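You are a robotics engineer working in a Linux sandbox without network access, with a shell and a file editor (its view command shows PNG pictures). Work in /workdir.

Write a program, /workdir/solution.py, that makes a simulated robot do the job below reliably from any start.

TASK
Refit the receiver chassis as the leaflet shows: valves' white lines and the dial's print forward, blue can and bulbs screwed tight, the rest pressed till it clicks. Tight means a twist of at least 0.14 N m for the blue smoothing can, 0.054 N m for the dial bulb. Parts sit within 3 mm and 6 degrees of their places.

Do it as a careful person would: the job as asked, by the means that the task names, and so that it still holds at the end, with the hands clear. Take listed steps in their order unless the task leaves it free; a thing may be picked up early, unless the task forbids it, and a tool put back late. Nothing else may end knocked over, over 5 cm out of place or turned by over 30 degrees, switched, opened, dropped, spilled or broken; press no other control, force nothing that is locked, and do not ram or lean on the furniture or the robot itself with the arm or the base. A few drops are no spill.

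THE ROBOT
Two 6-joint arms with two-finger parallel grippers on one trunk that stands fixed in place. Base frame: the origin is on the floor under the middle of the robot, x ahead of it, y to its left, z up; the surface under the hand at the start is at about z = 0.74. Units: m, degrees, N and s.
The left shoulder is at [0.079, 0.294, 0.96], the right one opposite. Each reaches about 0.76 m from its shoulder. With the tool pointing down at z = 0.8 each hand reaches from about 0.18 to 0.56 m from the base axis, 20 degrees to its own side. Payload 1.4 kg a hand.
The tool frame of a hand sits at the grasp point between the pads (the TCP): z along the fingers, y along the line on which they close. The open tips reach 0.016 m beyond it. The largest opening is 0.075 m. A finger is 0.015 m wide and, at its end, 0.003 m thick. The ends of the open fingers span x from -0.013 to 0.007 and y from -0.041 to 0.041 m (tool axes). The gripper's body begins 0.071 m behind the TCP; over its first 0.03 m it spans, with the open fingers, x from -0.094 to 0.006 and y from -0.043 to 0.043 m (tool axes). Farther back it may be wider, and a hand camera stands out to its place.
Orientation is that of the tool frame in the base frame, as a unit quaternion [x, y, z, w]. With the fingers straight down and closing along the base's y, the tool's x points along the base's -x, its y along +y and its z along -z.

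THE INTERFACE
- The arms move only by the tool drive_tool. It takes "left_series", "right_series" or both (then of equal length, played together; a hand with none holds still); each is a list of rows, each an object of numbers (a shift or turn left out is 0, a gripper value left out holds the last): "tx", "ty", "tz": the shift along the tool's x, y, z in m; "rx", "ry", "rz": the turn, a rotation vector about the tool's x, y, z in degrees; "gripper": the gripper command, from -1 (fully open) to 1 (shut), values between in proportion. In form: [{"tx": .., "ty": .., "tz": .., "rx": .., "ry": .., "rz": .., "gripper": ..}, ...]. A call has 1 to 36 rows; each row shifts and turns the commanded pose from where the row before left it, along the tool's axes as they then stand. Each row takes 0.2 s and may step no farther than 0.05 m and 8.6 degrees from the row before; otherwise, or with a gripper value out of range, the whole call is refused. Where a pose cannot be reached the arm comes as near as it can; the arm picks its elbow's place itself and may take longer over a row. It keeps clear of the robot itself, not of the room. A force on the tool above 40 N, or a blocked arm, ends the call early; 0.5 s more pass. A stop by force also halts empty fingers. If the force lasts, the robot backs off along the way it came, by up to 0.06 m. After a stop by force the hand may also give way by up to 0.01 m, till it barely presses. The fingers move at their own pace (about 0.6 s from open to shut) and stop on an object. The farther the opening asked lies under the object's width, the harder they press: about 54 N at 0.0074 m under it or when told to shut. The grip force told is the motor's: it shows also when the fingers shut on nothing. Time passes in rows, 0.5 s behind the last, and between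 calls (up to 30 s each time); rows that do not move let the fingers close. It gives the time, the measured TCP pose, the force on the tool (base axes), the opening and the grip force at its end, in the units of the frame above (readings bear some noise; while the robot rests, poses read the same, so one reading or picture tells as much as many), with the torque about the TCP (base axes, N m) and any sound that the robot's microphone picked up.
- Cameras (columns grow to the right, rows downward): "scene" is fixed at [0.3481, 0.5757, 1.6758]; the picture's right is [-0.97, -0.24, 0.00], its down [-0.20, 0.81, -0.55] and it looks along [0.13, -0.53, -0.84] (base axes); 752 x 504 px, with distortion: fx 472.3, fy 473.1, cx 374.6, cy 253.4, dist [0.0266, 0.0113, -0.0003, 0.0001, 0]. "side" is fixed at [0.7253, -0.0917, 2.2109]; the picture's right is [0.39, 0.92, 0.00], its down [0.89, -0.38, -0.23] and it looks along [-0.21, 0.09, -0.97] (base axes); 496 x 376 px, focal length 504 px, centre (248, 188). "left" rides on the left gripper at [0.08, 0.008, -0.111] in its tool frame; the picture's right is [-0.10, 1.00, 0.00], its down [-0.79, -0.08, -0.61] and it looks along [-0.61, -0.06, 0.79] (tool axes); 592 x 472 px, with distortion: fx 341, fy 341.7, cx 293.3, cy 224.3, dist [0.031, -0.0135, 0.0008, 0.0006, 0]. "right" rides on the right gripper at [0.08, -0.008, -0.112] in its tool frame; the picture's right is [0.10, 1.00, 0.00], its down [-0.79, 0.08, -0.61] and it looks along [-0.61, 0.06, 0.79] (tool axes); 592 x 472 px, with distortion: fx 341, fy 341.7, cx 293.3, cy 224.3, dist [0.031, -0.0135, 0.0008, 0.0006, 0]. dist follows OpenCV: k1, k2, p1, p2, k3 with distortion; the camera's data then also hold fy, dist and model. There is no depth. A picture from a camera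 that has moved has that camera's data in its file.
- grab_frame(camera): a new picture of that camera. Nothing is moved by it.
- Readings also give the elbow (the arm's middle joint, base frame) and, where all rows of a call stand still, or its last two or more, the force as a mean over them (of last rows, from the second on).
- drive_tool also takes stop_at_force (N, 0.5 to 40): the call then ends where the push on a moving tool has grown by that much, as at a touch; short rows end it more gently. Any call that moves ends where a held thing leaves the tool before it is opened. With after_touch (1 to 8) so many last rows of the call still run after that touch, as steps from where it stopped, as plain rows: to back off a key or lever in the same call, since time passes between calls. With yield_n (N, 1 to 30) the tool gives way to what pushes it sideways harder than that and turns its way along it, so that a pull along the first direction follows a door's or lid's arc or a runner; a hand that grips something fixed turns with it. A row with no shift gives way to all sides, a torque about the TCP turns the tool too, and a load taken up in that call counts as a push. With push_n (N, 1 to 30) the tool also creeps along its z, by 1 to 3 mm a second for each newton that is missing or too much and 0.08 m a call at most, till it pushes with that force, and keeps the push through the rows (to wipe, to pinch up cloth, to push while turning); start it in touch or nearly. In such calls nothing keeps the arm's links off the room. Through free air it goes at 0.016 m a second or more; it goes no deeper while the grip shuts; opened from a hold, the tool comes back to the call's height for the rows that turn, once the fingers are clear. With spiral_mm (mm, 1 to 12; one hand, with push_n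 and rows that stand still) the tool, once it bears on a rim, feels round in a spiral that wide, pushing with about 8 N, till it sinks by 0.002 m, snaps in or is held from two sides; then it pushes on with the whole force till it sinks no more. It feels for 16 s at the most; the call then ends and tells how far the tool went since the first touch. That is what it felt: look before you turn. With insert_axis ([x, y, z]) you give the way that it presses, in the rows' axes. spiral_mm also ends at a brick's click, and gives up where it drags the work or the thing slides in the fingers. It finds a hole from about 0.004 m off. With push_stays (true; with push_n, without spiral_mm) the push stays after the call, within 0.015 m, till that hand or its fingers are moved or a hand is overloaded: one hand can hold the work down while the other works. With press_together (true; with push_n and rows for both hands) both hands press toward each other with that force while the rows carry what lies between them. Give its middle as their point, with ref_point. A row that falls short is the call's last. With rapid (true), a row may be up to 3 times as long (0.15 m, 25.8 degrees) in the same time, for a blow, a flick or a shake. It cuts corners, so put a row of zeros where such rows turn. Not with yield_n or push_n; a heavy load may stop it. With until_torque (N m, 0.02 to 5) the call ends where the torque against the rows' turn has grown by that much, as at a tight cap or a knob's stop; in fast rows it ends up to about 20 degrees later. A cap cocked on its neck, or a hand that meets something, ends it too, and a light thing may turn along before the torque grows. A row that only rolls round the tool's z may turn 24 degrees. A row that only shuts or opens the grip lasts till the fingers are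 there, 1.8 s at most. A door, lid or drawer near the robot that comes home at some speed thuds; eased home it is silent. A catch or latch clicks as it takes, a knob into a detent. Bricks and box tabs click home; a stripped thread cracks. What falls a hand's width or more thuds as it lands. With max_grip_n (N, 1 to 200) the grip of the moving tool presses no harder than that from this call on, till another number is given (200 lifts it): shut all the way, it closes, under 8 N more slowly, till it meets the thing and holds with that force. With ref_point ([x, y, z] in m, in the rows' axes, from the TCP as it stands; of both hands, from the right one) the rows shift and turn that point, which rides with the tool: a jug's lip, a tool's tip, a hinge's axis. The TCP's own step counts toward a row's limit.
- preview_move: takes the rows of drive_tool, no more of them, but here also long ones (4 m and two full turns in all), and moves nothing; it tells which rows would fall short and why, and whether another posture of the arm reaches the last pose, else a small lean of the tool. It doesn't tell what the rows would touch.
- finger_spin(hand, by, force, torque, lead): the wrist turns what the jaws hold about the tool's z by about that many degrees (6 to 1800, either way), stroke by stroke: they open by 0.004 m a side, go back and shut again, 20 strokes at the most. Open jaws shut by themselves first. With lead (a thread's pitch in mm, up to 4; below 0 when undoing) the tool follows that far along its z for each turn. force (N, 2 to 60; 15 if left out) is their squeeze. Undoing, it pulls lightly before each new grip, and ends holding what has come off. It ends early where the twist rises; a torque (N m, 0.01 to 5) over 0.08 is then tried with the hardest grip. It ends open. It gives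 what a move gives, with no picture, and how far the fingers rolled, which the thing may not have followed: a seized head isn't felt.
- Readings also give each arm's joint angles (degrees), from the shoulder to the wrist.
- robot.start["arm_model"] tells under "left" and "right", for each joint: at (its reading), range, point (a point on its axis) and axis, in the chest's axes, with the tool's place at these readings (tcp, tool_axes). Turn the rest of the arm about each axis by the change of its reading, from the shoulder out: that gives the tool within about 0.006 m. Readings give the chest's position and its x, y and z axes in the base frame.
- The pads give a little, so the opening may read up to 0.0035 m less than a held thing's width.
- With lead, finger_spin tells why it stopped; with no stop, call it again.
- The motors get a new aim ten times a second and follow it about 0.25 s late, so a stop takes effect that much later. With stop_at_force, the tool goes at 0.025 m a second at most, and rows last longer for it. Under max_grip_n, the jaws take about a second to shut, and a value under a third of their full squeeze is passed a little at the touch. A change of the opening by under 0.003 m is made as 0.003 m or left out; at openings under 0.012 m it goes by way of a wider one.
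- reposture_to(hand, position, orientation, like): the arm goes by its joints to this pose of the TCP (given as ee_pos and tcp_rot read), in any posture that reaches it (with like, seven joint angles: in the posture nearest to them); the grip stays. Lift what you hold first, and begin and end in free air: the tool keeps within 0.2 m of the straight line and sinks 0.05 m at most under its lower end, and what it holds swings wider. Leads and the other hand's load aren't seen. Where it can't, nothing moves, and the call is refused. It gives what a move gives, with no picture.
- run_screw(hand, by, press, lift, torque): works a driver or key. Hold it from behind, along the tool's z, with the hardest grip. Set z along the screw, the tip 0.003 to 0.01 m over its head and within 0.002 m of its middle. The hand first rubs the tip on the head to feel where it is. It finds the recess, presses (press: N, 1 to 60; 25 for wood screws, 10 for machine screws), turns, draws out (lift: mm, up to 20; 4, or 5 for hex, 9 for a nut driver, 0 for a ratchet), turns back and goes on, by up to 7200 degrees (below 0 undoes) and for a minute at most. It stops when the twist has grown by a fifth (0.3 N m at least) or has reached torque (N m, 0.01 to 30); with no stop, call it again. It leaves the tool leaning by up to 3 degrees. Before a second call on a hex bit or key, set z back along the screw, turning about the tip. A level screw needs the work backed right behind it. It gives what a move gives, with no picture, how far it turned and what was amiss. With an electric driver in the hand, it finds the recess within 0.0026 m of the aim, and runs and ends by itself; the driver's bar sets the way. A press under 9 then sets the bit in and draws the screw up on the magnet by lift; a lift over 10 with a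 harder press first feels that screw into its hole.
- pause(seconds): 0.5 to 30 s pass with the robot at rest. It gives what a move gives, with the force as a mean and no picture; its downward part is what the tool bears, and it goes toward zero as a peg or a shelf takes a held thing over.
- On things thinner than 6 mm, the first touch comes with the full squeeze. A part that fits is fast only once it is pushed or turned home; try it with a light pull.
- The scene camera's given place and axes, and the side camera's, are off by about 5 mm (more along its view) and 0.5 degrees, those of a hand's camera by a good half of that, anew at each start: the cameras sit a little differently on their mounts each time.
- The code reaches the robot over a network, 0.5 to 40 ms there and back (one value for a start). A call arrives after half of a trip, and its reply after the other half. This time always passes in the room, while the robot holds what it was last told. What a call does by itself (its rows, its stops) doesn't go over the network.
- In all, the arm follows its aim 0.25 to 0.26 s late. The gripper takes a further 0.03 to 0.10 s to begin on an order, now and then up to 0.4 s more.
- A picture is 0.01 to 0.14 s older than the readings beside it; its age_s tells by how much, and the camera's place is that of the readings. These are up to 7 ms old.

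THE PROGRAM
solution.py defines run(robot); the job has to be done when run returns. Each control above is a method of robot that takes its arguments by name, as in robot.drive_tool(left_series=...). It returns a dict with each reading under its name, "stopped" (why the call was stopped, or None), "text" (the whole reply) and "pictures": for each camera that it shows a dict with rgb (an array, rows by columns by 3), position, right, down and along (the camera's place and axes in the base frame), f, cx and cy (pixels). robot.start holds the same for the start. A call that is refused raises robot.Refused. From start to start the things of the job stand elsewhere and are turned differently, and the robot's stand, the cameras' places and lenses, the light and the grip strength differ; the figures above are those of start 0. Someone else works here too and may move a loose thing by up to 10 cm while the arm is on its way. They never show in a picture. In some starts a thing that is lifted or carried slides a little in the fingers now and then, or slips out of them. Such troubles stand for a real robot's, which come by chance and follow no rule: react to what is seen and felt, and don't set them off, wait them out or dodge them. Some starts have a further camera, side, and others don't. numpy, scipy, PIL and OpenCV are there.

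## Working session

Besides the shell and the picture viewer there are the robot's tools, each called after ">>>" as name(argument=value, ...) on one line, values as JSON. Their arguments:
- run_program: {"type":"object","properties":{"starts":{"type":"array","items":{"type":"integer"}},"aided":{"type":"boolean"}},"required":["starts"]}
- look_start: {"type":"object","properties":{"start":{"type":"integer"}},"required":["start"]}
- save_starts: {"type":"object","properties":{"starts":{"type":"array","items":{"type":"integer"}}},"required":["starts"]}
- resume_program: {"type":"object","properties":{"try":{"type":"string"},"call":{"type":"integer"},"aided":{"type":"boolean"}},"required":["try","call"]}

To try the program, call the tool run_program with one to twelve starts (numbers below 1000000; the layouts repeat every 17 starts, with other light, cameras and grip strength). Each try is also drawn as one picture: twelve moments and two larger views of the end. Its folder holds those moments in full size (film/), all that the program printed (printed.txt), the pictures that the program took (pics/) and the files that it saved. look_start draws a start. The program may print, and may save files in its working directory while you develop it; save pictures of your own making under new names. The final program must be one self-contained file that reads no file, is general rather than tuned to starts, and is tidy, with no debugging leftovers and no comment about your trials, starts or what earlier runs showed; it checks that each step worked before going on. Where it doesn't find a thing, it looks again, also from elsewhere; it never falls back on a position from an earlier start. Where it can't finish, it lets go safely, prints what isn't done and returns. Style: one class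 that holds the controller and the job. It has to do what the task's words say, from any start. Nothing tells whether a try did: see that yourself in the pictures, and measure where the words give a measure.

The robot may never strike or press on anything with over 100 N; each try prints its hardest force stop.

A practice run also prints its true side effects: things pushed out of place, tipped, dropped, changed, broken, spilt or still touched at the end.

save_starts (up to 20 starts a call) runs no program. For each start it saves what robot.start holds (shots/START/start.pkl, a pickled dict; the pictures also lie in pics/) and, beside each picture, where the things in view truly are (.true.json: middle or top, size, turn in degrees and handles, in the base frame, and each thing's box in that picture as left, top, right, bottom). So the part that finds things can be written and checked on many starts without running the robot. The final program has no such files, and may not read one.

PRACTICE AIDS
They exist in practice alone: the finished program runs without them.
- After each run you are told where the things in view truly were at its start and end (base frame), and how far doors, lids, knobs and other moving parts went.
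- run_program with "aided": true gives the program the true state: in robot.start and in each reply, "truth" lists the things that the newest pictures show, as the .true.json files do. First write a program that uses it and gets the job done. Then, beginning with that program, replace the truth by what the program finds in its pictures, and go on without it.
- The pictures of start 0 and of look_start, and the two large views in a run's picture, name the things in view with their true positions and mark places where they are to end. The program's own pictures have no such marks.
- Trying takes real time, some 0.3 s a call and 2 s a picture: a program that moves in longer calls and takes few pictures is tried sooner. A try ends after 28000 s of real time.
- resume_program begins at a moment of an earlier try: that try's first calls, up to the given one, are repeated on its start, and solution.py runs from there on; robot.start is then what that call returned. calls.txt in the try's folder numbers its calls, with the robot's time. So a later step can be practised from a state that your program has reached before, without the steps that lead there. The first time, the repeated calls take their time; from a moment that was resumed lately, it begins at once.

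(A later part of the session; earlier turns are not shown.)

```bash
cd /workdir && sed -n 345,415p src/a_geom.py; cat src/c_track.py src/d_move.py
```

```text
    real = [0, 1, 3, 4, 5, 6]
    u, _, v = np.linalg.svd(np.array(model["tool_axes"]).T)
    return Data(real=real, at=np.array(model["at"])[real], range=np.array(model["range"])[real],
                points=carry(chest, np.array(model["point"])[real]),
                axes=unit(np.array(model["axis"])[real]) @ chest[:3, :3].T,
                tool=chest @ frame(u @ v, model["tcp"]))


def chain(arm, joints):
    """The tool's pose, and each joint's axis and a point on it."""
    pose, axes, points = np.eye(4), [], []
    for axis, point, angle in zip(arm.axes, arm.points, (joints - arm.at) * DEG):
        axes.append(pose[:3, :3] @ axis)
        points.append(carry(pose, point))
        turn = rot(axis * angle)
        pose = pose @ frame(turn, point - turn @ point)
    return pose @ arm.tool, np.array(axes), np.array(points)


def joint_terms(arm, joints):
    """Each joint's error is a fixed offset plus a sag under the weight beyond it."""
    tool, axes, points = chain(arm, joints)
    places = np.vstack([points[1:], carry(tool, (-0.044, 0, -0.09))])
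    weights = 9.81 * np.triu(np.tile([0, 1.2, 0.9, 0.4, 0.4, 0.6], (6, 1)))
    lever = weights @ places - weights.sum(1)[:, None] * points
    load = lever[:, 0] * axes[:, 1] - lever[:, 1] * axes[:, 0]
    return np.hstack([np.eye(6), np.diag(load)[:, 1:5]])


def solve_arm(arm, pose):
    """The joint angles for a tool pose, and the degrees to spare (below 0: out of reach)."""
    wrist = carry(pose, (-0.044, 0, -0.1663))
    out = wrist - arm.points[0]
    swing = np.arctan2(out[1], out[0])
    local = rot(-swing * UP) @ pose[:3, :3]
    lean, pitch = np.arcsin(np.clip(local[1, 2], -1, 1)), np.arctan2(local[0, 2], local[2, 2]) % (2 * np.pi)
    roll = yaw_of((rot((0, pitch, 0)) @ rot((-lean, 0, 0))).T @ local)
    far = np.hypot(out[0], out[1]) - 0.02 - 0.074 * np.sin(pitch)
    high = wrist[2] - arm.points[1, 2] - 0.074 * np.cos(pitch)
    upper, fore = length(np.diff(arm.points[1:4], axis=0))
    cosine = (far ** 2 + high ** 2 - upper ** 2 - fore ** 2) / (2 * upper * fore)
    bend = np.arccos(np.clip(cosine, -1, 1))
    shoulder = (np.arctan2(far, high) - np.arctan2(fore * np.sin(bend), upper + fore * np.cos(bend))) / DEG
    elbow, side = bend / DEG + 13.76, -np.sign(arm.axes[0, 2])
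    joints = np.array([-side * swing / DEG, shoulder, elbow, pitch / DEG - shoulder - elbow,
                       90 + side * lean / DEG, -side * roll])
    stretch = (upper + fore - np.hypot(far, high)) / MM
    return joints, min((joints - arm.range[:, 0]).min(), (arm.range[:, 1] - joints).min(), stretch / 2)


def bent(arm, aim, by=0):
    """The pose that results when the joints are turned on from this one, within their ranges."""
    joints = np.clip(solve_arm(arm, aim)[0] + by, arm.range[:, 0] + 0.3, arm.range[:, 1] - 0.3)
    joints[2] = max(joints[2], STRETCHED)
    return chain(arm, joints)[0]


def shaken(arm, aims):
    """These poses with a wiggle of the joints that fades at the end: it lets their friction go."""
    sizes = [0.4] * (len(aims) - 1) + [1, 0.8, 0.6, 0.45, 0.3, 0.15, 0]
    return [bent(arm, aims[min(k, len(aims) - 1)], WIGGLE * size * (-1) ** (len(aims) - 1 - k))
            for k, size in enumerate(sizes)]


def loaded(arm, aim, force, point, torque=(0, 0, 0)):
    """The aim that makes the soft joints, held at a pose, bear on a point with this force and torque."""
    _, axes, points = chain(arm, solve_arm(arm, aim)[0])
    return bent(arm, aim, (np.cross(axes, point - points) @ force + axes @ torque) / STIFFNESS)


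def leaning(yaw, lean):
    # ------------------------------------------------------------ belief
    # Things, hands and cameras form a tree of frames. One Kalman filter holds
    # the error of every frame against its parent and the arms' joint errors.

    def add(self, name, parent, local, shape=(), spread=(0,) * 6):
        """Enter a frame, or enter it anew, with a spread in mm and degrees."""
        if name in self.nodes:
            slot = self.nodes[name].slot
            self.cov[slot] = self.cov[:, slot] = 0
        else:
            slot = self.new_slot(6)
        self.nodes[name] = Data(parent=parent, local=local, shape=shape, slot=slot)
        self.loosen(name, spread)

    def new_slot(self, size):
        self.cov = np.pad(self.cov, (0, size))
        return slice(len(self.cov) - size, len(self.cov))

    def loosen(self, name, spread, axes=np.eye(4)):
        """Doubt a frame by so many mm and degrees more, along and about the given axes."""
        slot, root = self.nodes[name].slot, adjoint(axes) * spread * np.repeat([MM, DEG], 3)
        self.cov[slot, slot] += root @ root.T

    def pose(self, name, change=None):
        """Where a frame is in the room, optionally under a change of the belief."""
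        if name is None:
            return np.eye(4)
        if name in HANDS:
            arm = self.arms[name]
            return self.true_tool(name, arm.read, arm.joints, 0 if change is None else change[arm.slot])
        node = self.nodes[name]
        pose = self.pose(node.parent, change) @ node.local
        return pose if change is None else pose @ nudge(change[node.slot])

    def twist(self, name):
        """How a frame moves in the room for each entry of the belief."""
        out = np.zeros((6, len(self.cov)))
        if name in HANDS:
            arm = self.arms[name]
            _, axes, points = chain(arm, arm.joints)
            by_joints = np.hstack([np.cross(points, axes), axes]).T @ joint_terms(arm, arm.joints)
            out[:, arm.slot] = np.hstack([by_joints, adjoint(level(arm.points[0]))])
        elif name is not None:
            out = self.twist(self.nodes[name].parent)
            out[:, self.nodes[name].slot] = adjoint(self.pose(name))
        return out

    def true_tool(self, hand, read, joints, change=0):
        """Where the tool truly is when the motors read this pose."""
        arm = self.arms[hand]
        errors, foot = arm.errors + change, level(arm.points[0])
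        bent = chain(arm, joints + joint_terms(arm, joints) @ errors[:10] / DEG)[0]
        return foot @ nudge(errors[10:]) @ inv(foot) @ bent @ inv(chain(arm, joints)[0]) @ read

    def adopt(self, fit):
        for node in self.nodes.values():
            node.local = node.local @ nudge(fit.change[node.slot])
        for arm in self.arms.values():
            arm.errors = arm.errors + fit.change[arm.slot]
        self.cov = (fit.cov + fit.cov.T) / 2

    # ------------------------------------------------------------ fitting shapes to pictures

    def scene_for(self, view, change=None):
        camera = inv(self.pose(view.camera, change))
        return {name: (node.shape, camera @ self.pose(name, change))
                for name, node in self.nodes.items() if len(node.shape)}

    def edges_of(self, view, names, change=None, spacing=4):
        scene = self.scene_for(view, change)
        found = {name: expected_edges(view, scene, name, spacing) for name in names}
        found = {name: edges for name, edges in found.items() if edges}
        if sum(len(edges.points) for edges in found.values()) < 10:
            return None
        keys = vars(next(iter(found.values())))
        edges = Data(**{key: np.concatenate([vars(e)[key] for e in found.values()]) for key in keys})
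        edges.thing = np.repeat(np.arange(len(found)), [len(e.points) for e in found.values()])
        edges.names = list(found)
        edges.twists = [self.twist(name) - self.twist(view.camera) for name in found]
        return edges

    def placed(self, view, edges, change):
        """The edge points in the camera, and how they move there with the belief."""
        camera = inv(self.pose(view.camera, change))
        points = np.zeros_like(edges.points)
        moves = np.zeros(points.shape + (len(self.cov),))
        for k, (name, twist) in enumerate(zip(edges.names, edges.twists)):
            own = edges.thing == k
            room = carry(self.pose(name, change), edges.points[own])
            lever = np.cross(np.eye(3)[:, None], room).transpose(1, 2, 0)
            points[own], moves[own] = carry(camera, room), camera[:3, :3] @ (twist[:3] + lever @ twist[3:])
        return points, moves

    def guesses(self, view, edges, count):
        """Try a grid over what the belief leaves open; the best separate changes."""
        points, moves = self.placed(view, edges, None)
        values, vectors = np.linalg.eigh(self.cov)
        root = vectors * np.sqrt(np.maximum(values, 0))
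        flow = (lens_slope(view, points) @ moves @ root).reshape(-1, len(root))
        power, modes = np.linalg.eigh(flow.T @ flow / len(points))
        size, modes = np.sqrt(np.maximum(power[::-1][:4], 1e-9)), root @ modes[:, ::-1][:, :4]
        step = 2.0
        while np.prod(2 * (3.2 * size // step) + 1) > 40000:
            step *= 1.1
        axes = [np.arange(-(3.2 * s // step), 3.2 * s // step + 1) * step for s in size]
        grid = np.stack(np.meshgrid(*axes), -1).reshape(-1, 4)
        grid = grid[length(grid / size) < 4]
        pick = np.unique(np.linspace(0, len(points) - 1, 160).astype(int))
        few = Data(normals=edges.normals[pick].astype(np.float32), step=edges.step[pick].astype(np.float32))
        soft = softened(view, step / 2.5) if step > 2.5 else view
        shifts = (moves[pick] @ modes / size).transpose(0, 2, 1)
        score = []
        for part in np.array_split(grid, len(grid) // 2000 + 1):
            pixels = project(view, (points[pick, None] + part @ shifts).astype(np.float32))
            score.append(edges.weight[pick] @ edge_response(soft, few, pixels, strict=True)[1])
        score = np.concatenate(score) / edges.weight[pick].sum() - 0.003 * length(grid / size) ** 2
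        best, floor = [], score.max() - 0.4 * abs(score.max())
        while len(best) < count and score.max() >= floor:
            top = grid[score.argmax()]
            best.append(modes @ (top / size))
            score[length(grid - top) < 2.6 * step] = -9
        return best

    def refine(self, view, edges, change, reaches):
        """Pull the edges onto the picture's, weighing that against the belief."""
        for reach in reaches:
            points, moves = self.placed(view, edges, change)
            offset, sure = match_edges(view, edges, project(view, points), reach)
            rows = (edges.normals[:, None] @ lens_slope(view, points) @ moves)[:, 0]
            wanted, left = offset + rows @ change, offset
            for scale in (0.6 * reach, 0.4 * reach, 0.25 * reach):
                weight = sure * edges.weight / (1 + (left / scale) ** 2) ** 2
                weight = weight / (0.5 + weight.sum() / 120)
                known = rows.T * weight
                cov = np.linalg.solve(np.eye(len(self.cov)) + self.cov @ known @ rows, self.cov)
                change = cov @ known @ wanted
                left = wanted - rows @ change
        agree = sure * np.exp(-0.5 * left ** 2) * edges.weight
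        counts = np.bincount(edges.thing, edges.weight)
        return Data(change=change, cov=cov, score=agree.sum() / counts.sum(), count=counts.sum(),
                    each=dict(zip(edges.names, np.bincount(edges.thing, agree) / counts)),
                    counts=dict(zip(edges.names, counts)))

    def fit(self, view, names, tries=4, spacing=4):
        """The best fit of the named things to the picture; None if out of sight."""
        edges = self.edges_of(view, names, spacing=spacing)
        if edges is None:
            return None
        fits = [self.refine(view, edges, guess, (5, 3, 3)) for guess in self.guesses(view, edges, tries)]
        best = max(fits, key=lambda fit: fit.score)
        edges = self.edges_of(view, names, best.change, spacing * 0.75)
        return self.refine(view, edges, best.change, (4, 3, 2.5)) if edges else None

    # ------------------------------------------------------------ moving

    def take(self, reply, hands=HANDS):
        """Take in new readings. The farther a hand has moved, the less is known of its play."""
        self.reply, self.sounds = reply, self.sounds + str(reply.get("heard", ""))
        for hand in hands:
            arm = self.arms[hand]
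            moved = as_six(inv(arm.read) @ reading(reply, hand))
            arm.read, arm.gap = reading(reply, hand), reply[hand + "_finger_gap"]
            arm.joints = np.array(reply[hand + "_joint angles"])[arm.real]
            kept = np.exp(-length(moved[:3]) / 0.04 - length(moved[3:]) / 0.3)
            arm.droop, arm.doubt = arm.droop * kept ** 0.15, 1 - (1 - arm.doubt) * kept ** 0.3
            node = self.nodes[hand + " hand"]
            node.local = nudge(kept * as_six(node.local))
            self.cov[node.slot] *= kept
            self.cov[:, node.slot] *= kept
            self.loosen(hand + " hand", PLAY * np.sqrt(1.2 - kept ** 2))
            for side, name in zip(FINGERS, fingers_of(hand)):
                self.add(name, hand + " hand", level((0, side * arm.gap / 2, 0)), FINGERS[side])

    def aim_for(self, hand, pose):
        """What to ask of the motors for the hand truly to be at this pose."""
        arm = self.arms[hand]
        wanted = pose @ inv(self.nodes[hand + " flange"].local @ self.nodes[hand + " hand"].local)
        aim = wanted @ inv(self.true_tool(hand, arm.read, arm.joints)) @ arm.read
        for _ in range(3):
            aim = wanted @ inv(self.true_tool(hand, aim, solve_arm(arm, aim)[0])) @ aim
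        return aim @ nudge(arm.droop)

    def drive(self, hand, aims, gap=None, **options):
        """Send the arm through these motor poses, one row each; False if it is stopped on the way."""
        arm = self.arms[hand]
        for _ in range(2):
            aims = [bent(arm, aim) for aim in aims]
            aims = [aim for a, b in zip([arm.aim] + aims, aims) for aim in straight(a, b, 0.048, 8.4)]
        for first in range(0, len(aims), 36):
            rows, last = [], arm.aim
            for aim in aims[first:first + 36]:
                step = as_six(inv(last) @ aim) / np.repeat([1, DEG], 3)
                rows.append(dict(zip(("tx", "ty", "tz", "rx", "ry", "rz"), step.tolist())))
                if gap is not None:
                    rows[-1]["gripper"] = float(np.clip(1 - 2 * gap / 0.075, -1, 1))
                last = aim
            self.take(self.robot.drive_tool(**{hand + "_series": rows}, **options), [hand])
            arm.aim = last
            if self.reply["stopped"] or "out of reach" in self.reply["text"]:
                self.hold_still(hand)
                break
        self.check_grip(hand)
        return arm.aim is aims[-1]

    def hold_still(self, hand):
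        """After a call that was cut short, give the arm a known command again: where it is."""
        arm = self.arms[hand]
        arm.aim = bent(arm, arm.read)
        with suppress(self.robot.Refused):
            self.take(self.robot.reposture_to(
                hand=hand, position=arm.aim[:3, 3].tolist(), like=list(self.reply[hand + "_joint angles"]),
                orientation=Rotation.from_matrix(arm.aim[:3, :3]).as_quat().tolist()), [hand])

    def move(self, hand, pose, gap=None, step=0.012):
        """Bring the hand straight to a true pose in free air."""
        arm, aim = self.arms[hand], self.aim_for(hand, pose)
        foot = aim @ self.nodes[arm.holds].local if arm.holds else aim
        self.settle(hand, straight(arm.aim, eased(arm, aim, foot[:3, 3], 1.2), step, 3), gap)

    def settle(self, hand, aims, gap=None, before=()):
        """Go through these motor poses to rest in free air, and learn how far the arm droops there."""
        arm = self.arms[hand]
        if not self.drive(hand, [*before, *shaken(arm, aims)], gap):
            raise Trouble(f"the {hand} arm was stopped on its way")
        if apart(arm.read, arm.aim)[0] < 14:
            arm.droop = arm.droop + arm.doubt * (as_six(inv(arm.read) @ arm.aim) - arm.droop)
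            arm.doubt = 0.5

    def set_gap(self, hand, gap, force=200):
        return self.drive(hand, [self.arms[hand].aim], gap, max_grip_n=force)

    def obstacles(self, but=()):
        return [(node.shape, inv(self.pose(name))) for name, node in self.nodes.items()
                if len(node.shape) and name not in but and not (node.parent or "").startswith(HANDS)]

    def carried_points(self, hand, gap):
        points, held = hand_points(gap), self.arms[hand].holds
        if held:
            points = np.vstack([points, carry(self.nodes[held].local, outline_points(PARTS[held].shape, 6))])
        return points

    def travel(self, hand, pose, gap=None):
        """Go to a true pose through free air, by the lowest way that keeps clear of all things."""
        arm = self.arms[hand]
        obstacles = self.obstacles()
        points = self.carried_points(hand, max(arm.gap, gap or 0))
        goal = self.aim_for(hand, pose)
        goal = raised(arm, goal, goal[2, 3])

        def room(aims):
            true = [self.true_tool(hand, aim, solve_arm(arm, aim)[0]) for aim in aims]
            return np.array([clearance(obstacles, carry(tool, points)) for tool in true])

        best = None
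        for rise in (None, 0.0, 0.02, 0.04, 0.07, 0.1, 0.13, 0.16):
            ends = [arm.aim, goal]
            if rise is not None:
                ends = [raised(arm, end, max(arm.aim[2, 3], goal[2, 3]) + rise) for end in ends]
            legs = [(straight, arm.aim, ends[0]), (partial(swung, arm), *ends), (straight, ends[1], goal)]
            way = [arm.aim] + [aim for make, a, b in legs for aim in make(a, b, 0.012, 5)]
            free = room(way)
            walked = np.cumsum([0] + [length(b[:3, 3] - a[:3, 3]) for a, b in zip(way, way[1:])])
            wanted = np.minimum(np.minimum(free[0] + 0.2 * walked, free[-1] + 0.2 * (walked[-1] - walked)), 0.022)
            spare = (free - wanted).min()
            if best is None or spare > best[0]:
                best = spare, legs
            if spare > -0.003:
                break
        aims = []
        for (make, a, b), step in zip(best[1], (0.02, 0.035, 0.02)):
            if length(as_six(inv(a) @ b)) > 1e-4:
                aims += make(a, b, step) + [b]
        self.settle(hand, [goal], gap, aims[:-1])

    def park(self, hand):
        rest = frame(leaning(0, 15), (0.26, 0.31 if hand == "left" else -0.31, 0.98))
        if apart(self.pose(hand + " hand"), rest)[0] > 40:
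            self.travel(hand, rest)
```

```bash
cd /workdir && cat src/e_look.py src/f_find.py src/g_plan.py
```

```text
    # ------------------------------------------------------------ looking

    def picture(self, camera):
        return make_view(self.robot.grab_frame(camera=camera)["pictures"][camera], camera)

    def standing(self):
        """The things that are on the bench, not in a hand."""
        return [name for name, node in self.nodes.items()
                if len(node.shape) and not (node.parent or "").startswith(HANDS)]

    def update(self, view, names, least=0.3, **options):
        """Fit the things to the picture and believe the result if it is good."""
        fit = self.fit(view, names, **options)
        if fit is None or fit.score < least:
            return None
        self.adopt(fit)
        return fit

    def trial(self, view, names, doubted, spread, axes=np.eye(4)):
        """The fit that results if one frame is doubted more; the belief stays as it is."""
        kept = self.cov.copy()
        self.loosen(doubted, spread, axes)
        fit, self.cov = self.fit(view, names), kept
        return fit

    def follow(self, view, name):
        """Find a held part again: as it sat in the fingers, or slid if that fits clearly better."""
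        self.loosen(name, (0.2, 0, 0.2, 0, 0.7, 0), self.pivot(name))
        firm = self.fit(view, [name])
        slid = None if name == self.entered else self.trial(view, [name], name, SLIDE, self.pivot(name))
        view.slid = bool(firm and slid and slid.score > max(firm.score + 0.08, 0.35))
        fit = slid if view.slid else firm
        if fit and fit.score > 0.25:
            self.adopt(fit)
            view.seen[name] = fit.score

    def pivot(self, name):
        """A frame in a held part at the spot between the pads: y along the jaws, z up the part."""
        hand = inv(self.nodes[name].local)
        return level(carry(hand, (-4 * MM, 0, PARTS[name].pad * MM)), heading_of(hand[:, 1]) - 90)

    def look(self, hand, patient=True):
        """Take a picture with a hand's camera and bring the belief up to it."""
        view = self.picture(hand)
        self.update(view, fingers_of(hand), 0.45)
        things = [name for name in self.standing() if name not in ("bench", "leaflet")]
        fit = self.fit(view, things)
        if fit and fit.score < 0.45:
            fit = self.trial(view, things, hand + " hand", 3 * PLAY)
        view.seen, view.slid = {}, False
        if fit and fit.score > 0.35:
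            self.adopt(fit)
            view.seen = {name: score for name, score in fit.each.items() if fit.counts[name] > 8}
        elif fit and patient:  # the arm may still be swinging
            self.take(self.robot.pause(seconds=2.5), [hand])
            return self.look(hand, False)
        for arm in self.arms.values():
            if arm.holds:
                self.follow(view, arm.holds)
        return view

    def face(self, hand, point, swing=0):
        """Look at a point with a hand's camera, from swing degrees aside of the arm's own way there."""
        arm, other = self.arms[hand], other_than(hand)
        heading = heading_of(point - arm.points[0]) + swing
        obstacles, points = self.obstacles(), self.carried_points(hand, 0.075)
        avoid = carry(self.pose(other + " hand"), self.carried_points(other, self.arms[other].gap))[::4]
        best = None
        for lean, far in itertools.product(range(5, 60, 10), np.arange(0.26, 0.5, 0.04)):
            sight = carry(arm.mount, far * unit(np.array([0, -0.3, 1])))
            pose = frame(leaning(heading, lean), point) @ level(-sight)
            own = carry(pose, points)
            worth = min(1, solve_arm(arm, pose)[1] / 10, (own[:, 2].min() - TABLE_Z - 0.1) / 0.03,
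                        clearance(obstacles, own) / 0.035, (cdist(own[::4], avoid).min() - 0.06) / 0.06)
            worth -= abs(lean - 25) / 200 + far
            if best is None or worth > best[0]:
                best = worth, pose
        self.travel(hand, best[1], None if arm.holds else 0.075)
        return self.look(hand)

    # ------------------------------------------------------------ finding things

    def group(self, name):
        """A thing and what stands in it."""
        return [name] + [child for child, node in self.nodes.items() if node.parent == name]

    def seek(self, view, name, places):
        """Search the picture for a thing in the fields around these places; True if it is found."""
        node, kept = self.nodes[name], self.cov.copy()
        best = Data(worth=1.9, fit=None)
        for place in places:
            self.add(name, None, place, node.shape, FIELD)
            fit = self.fit(view, self.group(name), spacing=3)
            if fit and fit.score > 0.4 and (fit.score - 0.25) * fit.count ** 0.5 > best.worth:
                best = Data(worth=(fit.score - 0.25) * fit.count ** 0.5, fit=fit, node=self.nodes[name])
                if fit.score > 0.58 and best.worth > 4:
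                    break
        self.nodes[name], self.cov = best.node if best.fit else node, kept
        if best.fit:
            self.adopt(best.fit)
            self.loosen(name, (2, 2, 0, 0, 0, 1))
        return best.fit is not None

    def inspect(self, hand, name, swing=0):
        """Look closely at where a thing is believed to be; True if it is there."""
        if name == "dial stand":
            swing -= 35
        view = self.face(hand, carry(self.pose(name), UP * 0.03), swing)
        if view.seen.get(name, 0) < 0.35 and not self.seek(view, name, [self.pose(name)]):
            return False
        for valve_name in self.unread & set(self.group(name)):
            self.read_line(view, valve_name)
        return True

    def sweep(self, hand, name):
        """Search the bench for a thing with a hand's camera, field by field."""
        places = FIXTURES[name].places
        for middle in dict.fromkeys(tuple(place[:3, 3]) for place in places):
            near = [place for place in places if tuple(place[:3, 3]) == middle]
            if self.seek(self.face(hand, np.array(middle)), name, near) and self.inspect(hand, name):
                return
        raise Trouble(f"the {name} is nowhere to be seen")

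    def overview(self):
        """Pictures of the fixed cameras, with the arms out of the way."""
        for hand in HANDS:
            self.park(hand)
        return [self.picture(camera) for camera in self.fixed]

    def survey(self):
        """Find everything from afar, then from near by, which also shows each arm's errors."""
        views = self.overview()
        for view in views:
            self.update(view, ["bench"])
        found = {}
        for name, spec in FIXTURES.items():
            self.add(name, None, NOWHERE, spec.shape)
            for child, hole in RACKS.get(name, {}).items():
                shape = PARTS[child].shape
                if "valve" in child:
                    shape = shape[:-2]
                    self.unread.add(child)
                self.add(child, name, level(np.r_[hole, HOLE_FLOOR] * MM), shape, (0.6, 0.6, 0, 0.5, 0.5, 0))
            found[name] = any(self.seek(view, name, spec.places) for view in views)
        for hand in HANDS[::-1]:
            self.park(other_than(hand))
            for name, spec in FIXTURES.items():
                if hand in spec.hands and not (found[name] and self.inspect(hand, name)):
                    self.sweep(hand, name)
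        screens = ["first screen", "second screen"]
        self.nodes.update(zip(screens, sorted((self.nodes[name] for name in screens), key=lambda node: node.local[0, 3])))

    def read_line(self, view, name):
        """Turn a valve in the belief to where the picture shows its white line."""
        scene = self.scene_for(view)
        pose, node = scene[name][1], self.nodes[name]
        angles = np.arange(-180, 180, 2)
        out = -np.c_[np.cos(angles * DEG), np.sin(angles * DEG), 0 * angles]
        rings = [(13.1, 13), (13.1, 15)] + [(15.4, height) for height in (27, 28.5, 30, 38.5, 40, 41.5)]
        points = carry(pose, np.array([out * radius + UP * height for radius, height in rings]) * MM)
        white = sample(view.image, project(view, points)).min(2)
        ridge = (white - np.maximum(np.roll(white, 6, 1), np.roll(white, -6, 1))) / (white + 20)
        shown = ((out @ unit(inv(pose)[:3, 3] * [1, 1, 0]) > 0.45)
                 & (cast(scene, unit(points[4]))[2] == list(scene).index(name)))
        score = np.where(shown, np.percentile(ridge, 30, axis=0), 0)
        if score.max() < 0.15:
            return
        best = angles[sum(np.roll(score, k) for k in range(-2, 3)).argmax()]
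        if name in self.unread or abs(best) > 5:
            self.add(name, node.parent, node.local @ level((0, 0, 0), best), PARTS[name].shape, (1, 1, 0.3, 0.7, 0.7, 4))
            self.unread.discard(name)

    # ------------------------------------------------------------ choosing a grasp

    def seat(self, name, yaw=0.0, height=None):
        """Where a part belongs, or that place at another height over the chassis' foot (mm)."""
        x, y, z = self.seats[name]
        return self.pose("chassis") @ level(np.array([x, y, z if height is None else height]) * MM, yaw)

    def nearer_hand(self, pose):
        return min(HANDS, key=lambda hand: length(pose[:3, 3] - self.arms[hand].points[0]))

    def ease(self, hand, pose, rise, points, obstacles):
        """How well the hand can work from this pose up: 1 with reach and room to spare, below 0 not."""
        arm = self.arms[hand]
        aside = abs(wrap(heading_of(pose[:, 1]) - 90 - heading_of(pose[:3, 3] - arm.points[0])))
        if solve_arm(arm, pose)[1] < -10:
            return -2
        aim = self.aim_for(hand, pose) @ inv(nudge(arm.droop))
        reach = min(solve_arm(arm, shifted(aim, UP * up))[1] for up in (0, rise)) / 10
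        room = 1 if reach < 0 else clearance(obstacles, carry(pose, points), 0.009) / 0.009
        return min(reach, room) + 0.1 * min(max(reach, room), 1) - 0.1 - aside / 900

    def plan(self, name, hand, goal):
        """The most upright hold on a part that suits both where it stands and where it goes."""
        spec, source = PARTS[name], self.pose(name)
        ease = partial(self.ease, hand, points=hand_points(spec.opening), obstacles=self.obstacles(but=[name]))
        turns, rise = np.array(spec.turns), (spec.rim + spec.over - spec.seat[2] + 10) * MM
        best = Data(worth=-np.inf)
        for lean, skew, back in itertools.product(range(0, 75, 5), spec.skews, spec.backs):
            cost = lean / 150 + abs(skew) / 40 + back / 100
            if best.worth > 1 - cost:
                continue
            holds = [hold_on(spec, lean, turn, back) for turn in turns]
            worth = np.array([[ease(source @ level((0, 0, 0), skew) @ hold, 0.04), ease(goal @ hold, rise)] for hold in holds]).T
            if "valve" in name:  # its line should stay in sight of the hand's camera
                worth -= np.maximum(np.abs(turns) - 45, 0) / 150
            take, put = (worth.min(0).argmax(),) * 2 if spec.keyed else worth.argmax(1)
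            total = min(worth[0, take], worth[1, put]) - cost
            if total > best.worth:
                best = Data(worth=total, hand=hand, hold=holds[take], yaw=turns[put] - turns[take], skew=skew,
                            lean=lean, turn=turns[put], cost=cost, back=back)
        return best

    def plan_turning(self, name):
        """The hold on a screwed part from which the nearer hand can turn it well and far clockwise."""
        spec, place = PARTS[name], self.seat(name)
        hand = self.nearer_hand(place)
        ease = partial(self.ease, hand, points=hand_points(spec.opening), obstacles=self.obstacles(but=[name]))
        best = Data(worth=-np.inf)
        for lean in range(0, 55, 5):
            worth = [ease(place @ hold_on(spec, lean, turn), 0.01) for turn in spec.turns]
            for steps in range(4, 25):
                span = np.min([np.roll(worth, k) for k in range(steps + 1)], 0) - 2.5 / steps - lean / 150
                if span.max() > best.worth:
                    best = Data(worth=span.max(), hand=hand, hold=hold_on(spec, lean, spec.turns[span.argmax()]), yaw=0,
                                skew=0, sweep=7.5 * steps, lean=lean, turn=spec.turns[span.argmax()])
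        return best
```

```bash
cd /workdir && cat src/h_work.py src/j_job.py dev.py x1.py xfull.py
```

```text
    # ------------------------------------------------------------ taking a part

    def expect(self, view, name):
        """Insist that the picture shows a thing, or what it stands in if it is hidden itself."""
        if view.seen.get(name, view.seen.get(self.nodes[name].parent, 0)) < 0.2:
            raise Trouble(f"the {name} is not where it was")
        return view

    def find_line(self, name, hand):
        """Look at a valve from several sides till its white line shows."""
        for swing in (0, 50, -50, 90, -90):
            if name in self.unread:
                self.read_line(self.expect(self.face(hand, carry(self.pose(name), UP * 0.03), swing), name), name)
        if name in self.unread:
            raise Trouble(f"the line on the {name} is not to be seen")

    def approach(self, name, grasp):
        """Bring the open fingers down around a part."""
        spec, hand = PARTS[name], grasp.hand
        hold = level((0, 0, 0), grasp.skew) @ grasp.hold
        above = self.pose(name) @ hold
        self.park(other_than(hand))
        self.travel(hand, shifted(above, UP * max(0.045, TABLE_Z + 0.11 - above[2, 3])), spec.opening)
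        self.expect(self.look(hand), name)
        for allowed in (1.2, 1.6, 2, 3, 4):
            self.move(hand, self.pose(name) @ hold)
            self.expect(self.look(hand), name)
            if apart(self.pose(hand + " hand"), self.pose(name) @ hold)[0] < allowed * (2 - spec.pad / 10):
                return
        raise Trouble(f"the fingers do not get to the {name}")

    def grip(self, name, hand, force=200):
        spec = PARTS[name]
        self.set_gap(hand, 0, force)
        self.add(name, hand + " hand", inv(self.pose(hand + " hand")) @ self.pose(name), spec.shape)
        local = self.nodes[name].local
        local[1, 3] -= carry(local, UP * self.pivot(name)[2, 3])[1]
        self.loosen(name, (1, 0.7, 1, 1.5, 1.5, 2.5 * spec.keyed), self.pivot(name))
        self.arms[hand].holds = name
        self.check_grip(hand)

    def check_grip(self, hand):
        arm = self.arms[hand]
        if arm.holds and arm.gap < 0.55 * PARTS[arm.holds].width * MM:
            name, arm.holds = arm.holds, None
            self.add(name, None, self.pose(name), PARTS[name].shape)
            raise Trouble(f"the {name} is not in the fingers")

    def pick(self, name, grasp):
        """Take a part up from where it stands."""
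        hand, rack = grasp.hand, self.nodes[name].parent
        self.approach(name, grasp)
        if rack in RACKS:  # skew jaws turn the rack a little as they shut
            self.nodes[rack].local = self.nodes[rack].local @ level((0, 0, 0), grasp.skew)
        self.grip(name, hand)
        if rack in RACKS:
            self.loosen(rack, np.array([1.5, 1.5, 0, 0, 0, 1]) * (1 + abs(grasp.skew) / 6))
        rise = 0.028 + (PARTS[name].over * MM if rack == "chassis" else 0)
        self.move(hand, shifted(self.pose(hand + " hand"), UP * rise), step=0.005)
        view = self.look(hand)
        if "valve" in name:
            self.read_line(view, name)

    def release(self, name, grasp):
        """Open the fingers on a part that stands in its place on the chassis."""
        spec, height = PARTS[name], max(self.height_of(name), PARTS[name].seat[2])
        self.add(name, "chassis", inv(self.pose("chassis")) @ self.seat(name, grasp.yaw, height), spec.shape,
                 (0.5, 0.5, 1.5, 1, 1, 2 * spec.keyed))
        self.arms[grasp.hand].holds = self.entered = None
        self.set_gap(grasp.hand, spec.opening)

    def leave(self, name, grasp):
        """Let go of a part in its place, draw back and see that it stands there."""
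        self.release(name, grasp)
        self.loosen("chassis", (0.3, 0.3, 0, 0, 0, 0.1))
        self.move(grasp.hand, shifted(self.pose(grasp.hand + " hand"), UP * 0.03))
        self.expect(self.look(grasp.hand), name)

    # ------------------------------------------------------------ fitting a part

    def carrying(self, name, pose):
        """The hand's pose that puts the held part at this pose."""
        return pose @ inv(self.nodes[name].local)

    def off_seat(self, name):
        """Where a part's foot is against its place, in mm along the chassis' axes."""
        return carry(inv(self.seat(name)), self.pose(name)[:3, 3]) / MM

    def height_of(self, name):
        return PARTS[name].seat[2] + self.off_seat(name)[2]

    def second_look(self, name, grasp):
        """Let the other hand's camera tell what the holding hand's own cannot: how far off the part is."""
        other = other_than(grasp.hand)
        self.loosen(name, (1.5, 0, 1.5, 0, 2.5, 0), self.pivot(name))
        self.face(other, carry(self.pose(name), UP * 0.01), 15 if other == "left" else -15)
        self.park(other)

    def line_up(self, name, grasp, height, aside=(0, 0), slack=1):
        """Bring the held part's foot over its place, at this height."""
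        for allowed in (0.7, 0.9, 1.2, 1.5, 2):
            self.move(grasp.hand, self.carrying(name, self.seat(name, 0, height) @ level(np.r_[aside, 0] * MM, grasp.yaw)))
            self.expect(self.look(grasp.hand), "chassis")
            if length(self.off_seat(name)[:2] - aside) < allowed * slack:
                break

    def pushes(self, name, hand, base, forces, ahead=0):
        """The aims that make the hand, standing at the motor pose base, push its part
        straight down, along a line so many mm ahead of the part's axis."""
        point = carry(base @ self.nodes[name].local @ self.pivot(name), (ahead * MM, 0, 0))
        return [loaded(self.arms[hand], base, -UP * force, point) for force in forces]

    def enter(self, name, grasp):
        """Carry the held part over and set it into its opening with a light push."""
        spec, hand = PARTS[name], grasp.hand
        arm, node, aside = self.arms[hand], self.nodes[name], np.zeros(2)
        self.travel(hand, self.carrying(name, self.seat(name, grasp.yaw, spec.rim + spec.over + 22)))
        self.look(hand)
        if spec.shape is DIAL or apart(node.local, inv(grasp.hold))[0] > 5:
            self.second_look(name, grasp)
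        if spec.over:
            self.line_up(name, grasp, spec.rim + spec.over - 8, slack=3)
        self.sounds = ""
        for attempt in range(6):
            self.line_up(name, grasp, spec.rim + 5, aside, 3 if spec.over else 1)
            base = shifted(arm.aim, -UP * (self.height_of(name) - max(spec.rest, spec.rim - 9)) * MM)
            self.drive(hand, straight(arm.aim, base, 0.002) + [base] + shaken(arm, self.pushes(name, hand, base, (0.5, 1, 2))))
            held, self.entered = node.local, name
            self.loosen(name, (0.5, 0, 1, 0, 2.5, 0), self.pivot(name))
            self.expect(self.look(hand), "chassis")
            sunk = spec.rim - self.height_of(name) > np.clip(0.4 * (spec.rim - spec.rest), 1.4, 3)
            if "snap" in self.sounds or (sunk and length(self.off_seat(name)[:2]) < 6):
                node.local = held
                return
            aside, self.entered = np.clip(aside - 0.6 * self.off_seat(name)[:2], -3, 3), None
            if attempt % 2:
                self.second_look(name, grasp)
        raise Trouble(f"the {name} does not go into its place")

    def press(self, name, grasp, peaks):
        """Push the held part straight down, in ever firmer strokes; True once it is home."""
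        spec, hand = PARTS[name], grasp.hand
        base = self.aim_for(hand, self.carrying(name, self.seat(name, grasp.yaw)))
        push = partial(self.pushes, name, hand, eased(self.arms[hand], base, (base @ self.nodes[name].local)[:3, 3], 1))
        for peak in peaks:
            rocking = np.array([0, -1, -1, 0, 1, 1, 0]) * (peak - 18) / 2.5 if peak > 25 else np.zeros(3)
            self.drive(hand, push(np.arange(3, peak, 3)) + [push([peak], ahead)[0] for ahead in rocking]
                       + push(np.r_[np.arange(peak, 0, -3.5), 0.5]))
            if "snap" in self.sounds:
                return True
            if not spec.clicks:
                self.expect(self.look(hand), "chassis")
                if self.off_seat(name)[2] < 1.5:
                    return True
        return False

    def screw(self, name):
        """Turn a part in, stroke by stroke, till it stands against more than the twist asked."""
        spec, grasp = PARTS[name], self.plan_turning(name)
        hand, arm = grasp.hand, self.arms[grasp.hand]
        self.nodes[name].local[:3, :3] = np.eye(3)
        self.approach(name, grasp)
        for _ in range(int(1800 / grasp.sweep)):
            self.grip(name, hand, SCREW_GRIP)
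            height = np.clip(self.height_of(name), spec.seat[2], spec.rest)
            yaws = np.linspace(0, -grasp.sweep, int(grasp.sweep / 6) + 2)
            way = [self.aim_for(hand, self.carrying(name, self.seat(name, yaw, height))) for yaw in yaws]
            gone = 0
            while gone < len(way):
                aims = [self.pushes(name, hand, aim, [2])[0] for aim in way[gone:gone + (6 if height < spec.seat[2] + 2 else 36)]]
                gone += len(aims)
                self.drive(hand, aims)
                if self.reply[hand + "_ft_torque"][2] > spec.twist + 0.07 and height < spec.seat[2] + 2.5:
                    return self.leave(name, grasp)
            self.release(name, grasp)
            way = [self.aim_for(hand, self.seat(name, yaw, height - 0.6) @ grasp.hold) for yaw in yaws[::-1]]
            self.settle(hand, way[-1:], before=way[:-1])
            self.look(hand)
            if apart(self.pose(hand + " hand"), self.pose(name) @ grasp.hold)[0] > 2:
                self.move(hand, self.pose(name) @ grasp.hold)
        raise Trouble(f"the {name} does not get tight")

    # ------------------------------------------------------------ the job

    def refit(self, name):
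        spec = PARTS[name]
        self.find_line(name, spec.hand)
        grasp = self.plan(name, spec.hand, self.seat(name))
        self.pick(name, grasp)
        self.enter(name, grasp)
        if spec.twist:
            self.leave(name, grasp)
            return self.screw(name)
        if not self.press(name, grasp, (14, 20, 25, 29)):
            self.release(name, grasp)
            self.move(grasp.hand, self.pose(name) @ grasp.hold)
            self.look(grasp.hand)
            self.grip(name, grasp.hand)
            if not self.press(name, grasp, (25, 29, 33)):
                raise Trouble(f"the {name} does not click home")
        self.leave(name, grasp)
# development harness: logging, overlays, checkpoints.  exec'd after the sources.
import os,pickle,time,traceback,re
np.set_printoptions(precision=2,suppress=True,linewidth=200)
U6=np.repeat([MM,DEG],3)
def fm(x,n=1): return '['+' '.join(f'{v:.{n}f}' for v in np.ravel(x))+']'
def log(*a):
    with open('log.txt','a') as f: print(*a,file=f)
def diff(A,B): return fm(np.r_[(A[:3,3]-B[:3,3])*1000,rotvec(A[:3,:3]@B[:3,:3].T)/DEG])
STD=('stops so far','stopped','text','time','pictures','truth','chest position','chest axes','taken')
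class Spy:
    def __init__(s,r): s.r=r; s.start=r.start; s.Refused=r.Refused; s.n=0; s.truth=r.start.get('truth'); s.pic=None; s.stops=[]
    def __getattr__(s,k):
        def f(**kw):
            try: r=getattr(s.r,k)(**kw)
            except s.Refused as e: log('REFUSED',k,e); raise
            s.n+=1
            if k!='grab_frame' and (r.get('stopped') or 'out of reach' in r['text']): s.stops.append(' '.join(l for l in r['text'].split('\n') if 'stop' in l or 'reach' in l or 'heard' in l))
            if k=='grab_frame': s.truth=r.get('truth'); s.pic=r['pictures'][kw['camera']]
            return r
        return f
def overlay(t,v,names=None,sc=1.5):
    im=cv2.resize((255*(np.clip(v.image[:,:,::-1],0,255)/255)**.75).astype(np.uint8),None,fx=sc,fy=sc,interpolation=cv2.INTER_CUBIC)
    ed=t.edges_of(v,names or [n for n,x in t.nodes.items() if len(x.shape)],spacing=4)
    if ed:
        off,sure=match_edges(v,ed,ed.pixels,3)
        for p,o,s in zip(ed.pixels,off,sure):
            cv2.circle(im,tuple(np.round(((p+.5)*sc-.5)*16).astype(int)),12,(0,255,0) if s>0 and abs(o)<1 else (255,0,255),-1,cv2.LINE_AA,4)
    return im[::-1,::-1].copy() if v.camera.startswith(HANDS) else im
class Dev(ChassisRefit):
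    def __init__(s,robot,run=None,n=0):
        os.makedirs('my',exist_ok=True); s.lastview=None
        if run: s.robot=Spy(robot); s.resume(run,n)
        else: super().__init__(Spy(robot))
    def state(s):
        d={k:v for k,v in vars(s).items() if k not in('robot','lastview')}
        d['nodes']={n:Data(**{**vars(x),'shape':shape_key(x.shape)}) for n,x in s.nodes.items()}
        return d
    def restore(s,f):
        d=pickle.load(open(f,'rb')); d=d.get('state',d)
        for x in d['nodes'].values(): x.shape=all_shapes()[x.shape] if isinstance(x.shape,str) else x.shape
        vars(s).update(d)
    def mark(s,tag):
        s.flush(); pickle.dump(s.state(),open(f'my/ck{s.robot.n}.pkl','wb')); log(f'=== {tag} (call {s.robot.n})')
    def resume(s,run,n):
        s.restore(f'/workdir/runs/{run}/my/ck{n}.pkl'); s.robot.n=n
    def flush(s):
        if s.lastview is not None:
            n,v=s.lastview; s.lastview=None
            if OVERLAYS: cv2.imwrite(f'my/o{n:03d}.jpg',overlay(s,v),[1,88])
    def drive(s,h,aims,gap=None,**o):
        s.flush(); a=s.arms[h]; n0=len(s.robot.stops)
        try: return super().drive(h,aims,gap,**o)
        finally:
          for t in s.robot.stops[n0:]: log('STOP',t)
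          s.logdrive(h,aims)
    def logdrive(s,h,aims):
        r=s.reply; a=s.arms[h]
        ex={k:v for k,v in r.items() if k not in STD and not k.startswith(('left_','right_')) and 'allow a turn' not in k and 'stopped' not in k}
        log(f"{s.robot.n} {r['time']:.0f}s",h[0],len(aims),fm(a.read[:3,3]*1000),'err','z%.1f'%(a.read[2,3]*1000),diff(a.read,aims[-1]),'F',fm(r[h+'_contact_force'],0),fm(r[h+'_ft_torque'],2),'gap',round(a.gap*1000,1),r[h+'_gripper_force'],r['stopped'] or '',ex or '')
        with open('my/calls.pkl','ab') as f: pickle.dump(dict(n=s.robot.n,h=h,aim=aims[-1],read=a.read,joints=a.joints,F=r[h+'_contact_force'],M=r[h+'_ft_torque'],text=r['text']),f)
        return r
    def picture(s,c):
        s.flush(); v=super().picture(c); s.lastview=(s.robot.n,v)
        p=dict(s.robot.pic); p['rgb']=cv2.imencode('.png',p['rgb'])[1]
        pickle.dump(dict(state=s.state(),pic=p,cam=c,truth=s.robot.truth),open(f'my/p{s.robot.n:03d}.pkl','wb'))
        return v
    def fit(s,v,names,*a,**k):
        f=super().fit(v,names,*a,**k)
        if 'finger' not in names[0] or not f or f.score<.5: log(f'   fit p{s.robot.n}',names[0] if len(names)<3 else 'many',f and f'{f.score:.2f} n={f.count:.0f}',' '.join(f'{n}:{e:.2f}' for n,e in f.each.items() if e<.35) if f and len(names)>2 else '')
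        return f
    def true(s,name):
        k=name.replace('first ','').replace('second ','').replace('blue can','blue'); X=s.pose(name)
        ts=[t for t in s.robot.truth or [] if k in t['name']]
        if not ts: return log('   true',name,'unseen')
        t=min(ts,key=lambda t:length(t['centre'][:2]-X[:2,3])); h=SIZE[k]
        log('   true',name,fm(np.array(t['centre'])*1000,0),'foot/top',t['foot_top_z'],'yaw',t['yaw']+90,'tilt',t['tilt'],'| believed',fm(carry(X,(0,0,h*MM/2))*1000),f'yaw {yaw_of(X):.1f} tilt {tilt_of(X):.1f}',{k:v for k,v in t.items() if k not in('name','centre','size','yaw','tilt','foot_top_z','box')} or '')
    def from_truth(s,i):
        import json,glob
        T={}
        for f in glob.glob(f'/workdir/shots/{i%17}/pics/*.true.json'):
            for t in json.load(open(f))['things']: T[(t['name'],tuple(t['centre']))]=t
        X=lambda t:level(t['centre'][:2]+[t['foot_top_z'][0]],t['yaw']+90); W={}
        get=lambda k:sorted([t for t in T.values() if k in t['name']],key=lambda t:-t['centre'][1])
        for n in PARTS: W[n]=X(get(n.replace('first ','').replace('second ','').replace('blue can','blue'))[-1 if 'second' in n else 0])
        S=(1,1,0,0,0,.5)
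        s.add('chassis',None,X(get('chassis')[0])@level((.011,0,0)),CHASSIS,S)
        s.add('valve tray',None,level(np.r_[(W['red valve'][:2,3]+W['grey valve'][:2,3])/2,.74],yaw_of(W['tuning drum'])),FIXTURES['valve tray'].shape,S)
        s.add('can tray',None,level(np.r_[(W['blue can'][:2,3]+W['voltage plug'][:2,3])/2,.74],yaw_of(W['blue can'])),FIXTURES['can tray'].shape,S)
        s.add('dial stand',None,shifted(W['dial glass'],-.006*UP),STAND,S)
        for n,p in PARTS.items():
            par=None if 'screen' in n else 'dial stand' if 'dial' in n else 'valve tray' if p.hand=='left' else 'can tray'
            s.add(n,par,inv(s.pose(par))@W[n],p.shape,(.6,.6,0,0,0,0))
SIZE={'gold valve':82,'red valve':82,'screen':62,'coil can':66,'black valve':86,'glass valve':92,'grey valve':74,'blue':70,'tuning drum':24,'voltage plug':25,'bulb':31,'dial glass':56}
OVERLAYS=True
def all_shapes():
    d={k:v for k,v in globals().items() if k.isupper() and isinstance(v,list) and v and isinstance(v[0],Data)}
    d.update({n:p.shape for n,p in {**FIXTURES,**PARTS}.items()}); d['TRAY']=d['can tray'][:1]; d.update({f'f{k}':v for k,v in FINGERS.items()}); return d
def shape_key(sh):
    for k,v in all_shapes().items():
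        if v is sh: return k
    return sh
def seat_err(s,n,yaw=0): log('SEAT',n,fm(np.r_[s.off_seat(n),as_six(inv(s.seat(n,yaw))@s.pose(n))[3:]/DEG]))
def wrapm(name):
    def deco(f):
        g=getattr(Dev,name); setattr(Dev,name,lambda s,*a,**k:f(s,lambda:g(s,*a,**k),*a,**k))
    return deco
@wrapm('look')
def _(s,call,h,patient=True):
    v=call()
    if not patient: log('IMPATIENT'); return v
    n=s.arms['left'].holds or s.arms['right'].holds; c=getattr(s,'cur',None)
    if n: log(f'      p{s.robot.n}{h[0]} off',fm(s.off_seat(n)[:2]),'h %.1f tilt %.1f'%(s.height_of(n),tilt_of(s.pose(n))),'ch %.2f held %.2f'%(v.seen.get('chassis',0),v.seen.get(n,0)),'SLID' if v.slid else '')
    elif c: log(f'      p{s.robot.n}{h[0]} {c} %.2f'%v.seen.get(c,0),'in hand',fm(carry(inv(s.pose(h+' hand'))@s.pose(c),UP*PARTS[c].grip*MM)*1000))
    if n: s.true(n)
    return v
def _(s,call,n,*a):
    g=s.g=call(); log('PLAN',n,g.hand,'lean',g.lean,'turn',g.turn,'yaw',g.yaw,'skew',g.skew,'sweep',getattr(g,'sweep',0),'ease %.2f'%(g.worth+getattr(g,'cost',0))); return g
wrapm('plan')(_); wrapm('plan_turning')(_)
@wrapm('seek')
def _(s,call,v,n,places):
    r=call(); log('SEEK',n,v.camera,r,fm(s.pose(n)[:2,3]*1000,0),'%.1f'%yaw_of(s.pose(n))); return r
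@wrapm('read_line')
def _(s,call,v,n):
    r=call(); log('LINE',n,n not in s.unread,'%.1f'%yaw_of(s.pose(n)),[t['yaw']+90 for t in s.robot.truth or [] if t['name']==n]); return r
for _n in ('pick','enter','press','screw'):
    @wrapm(_n)
    def _(s,call,n,*a,_n=_n,**k):
        s.cur=n; s.mark(_n+' '+n); return call()
@wrapm('leave')
def _(s,call,n,g):
    try: return call()
    finally: log('LEFT',n,s.sounds); seat_err(s,n,g.yaw); s.true(n)
def run(robot):
    s=Dev(robot)
    try:
        s.survey()
        for n in PARTS:
            try: s.refit(n)
            except Trouble as t:
                log('TROUBLE',t); print(n,t); h=s.g.hand
                if s.arms[h].holds: s.release(n,s.g)
                s.move(h,shifted(s.pose(h+' hand'),UP*.04)); s.overview()
        s.overview()
    except Exception: log(traceback.format_exc()); print(traceback.format_exc()[-400:])
    s.flush()
```

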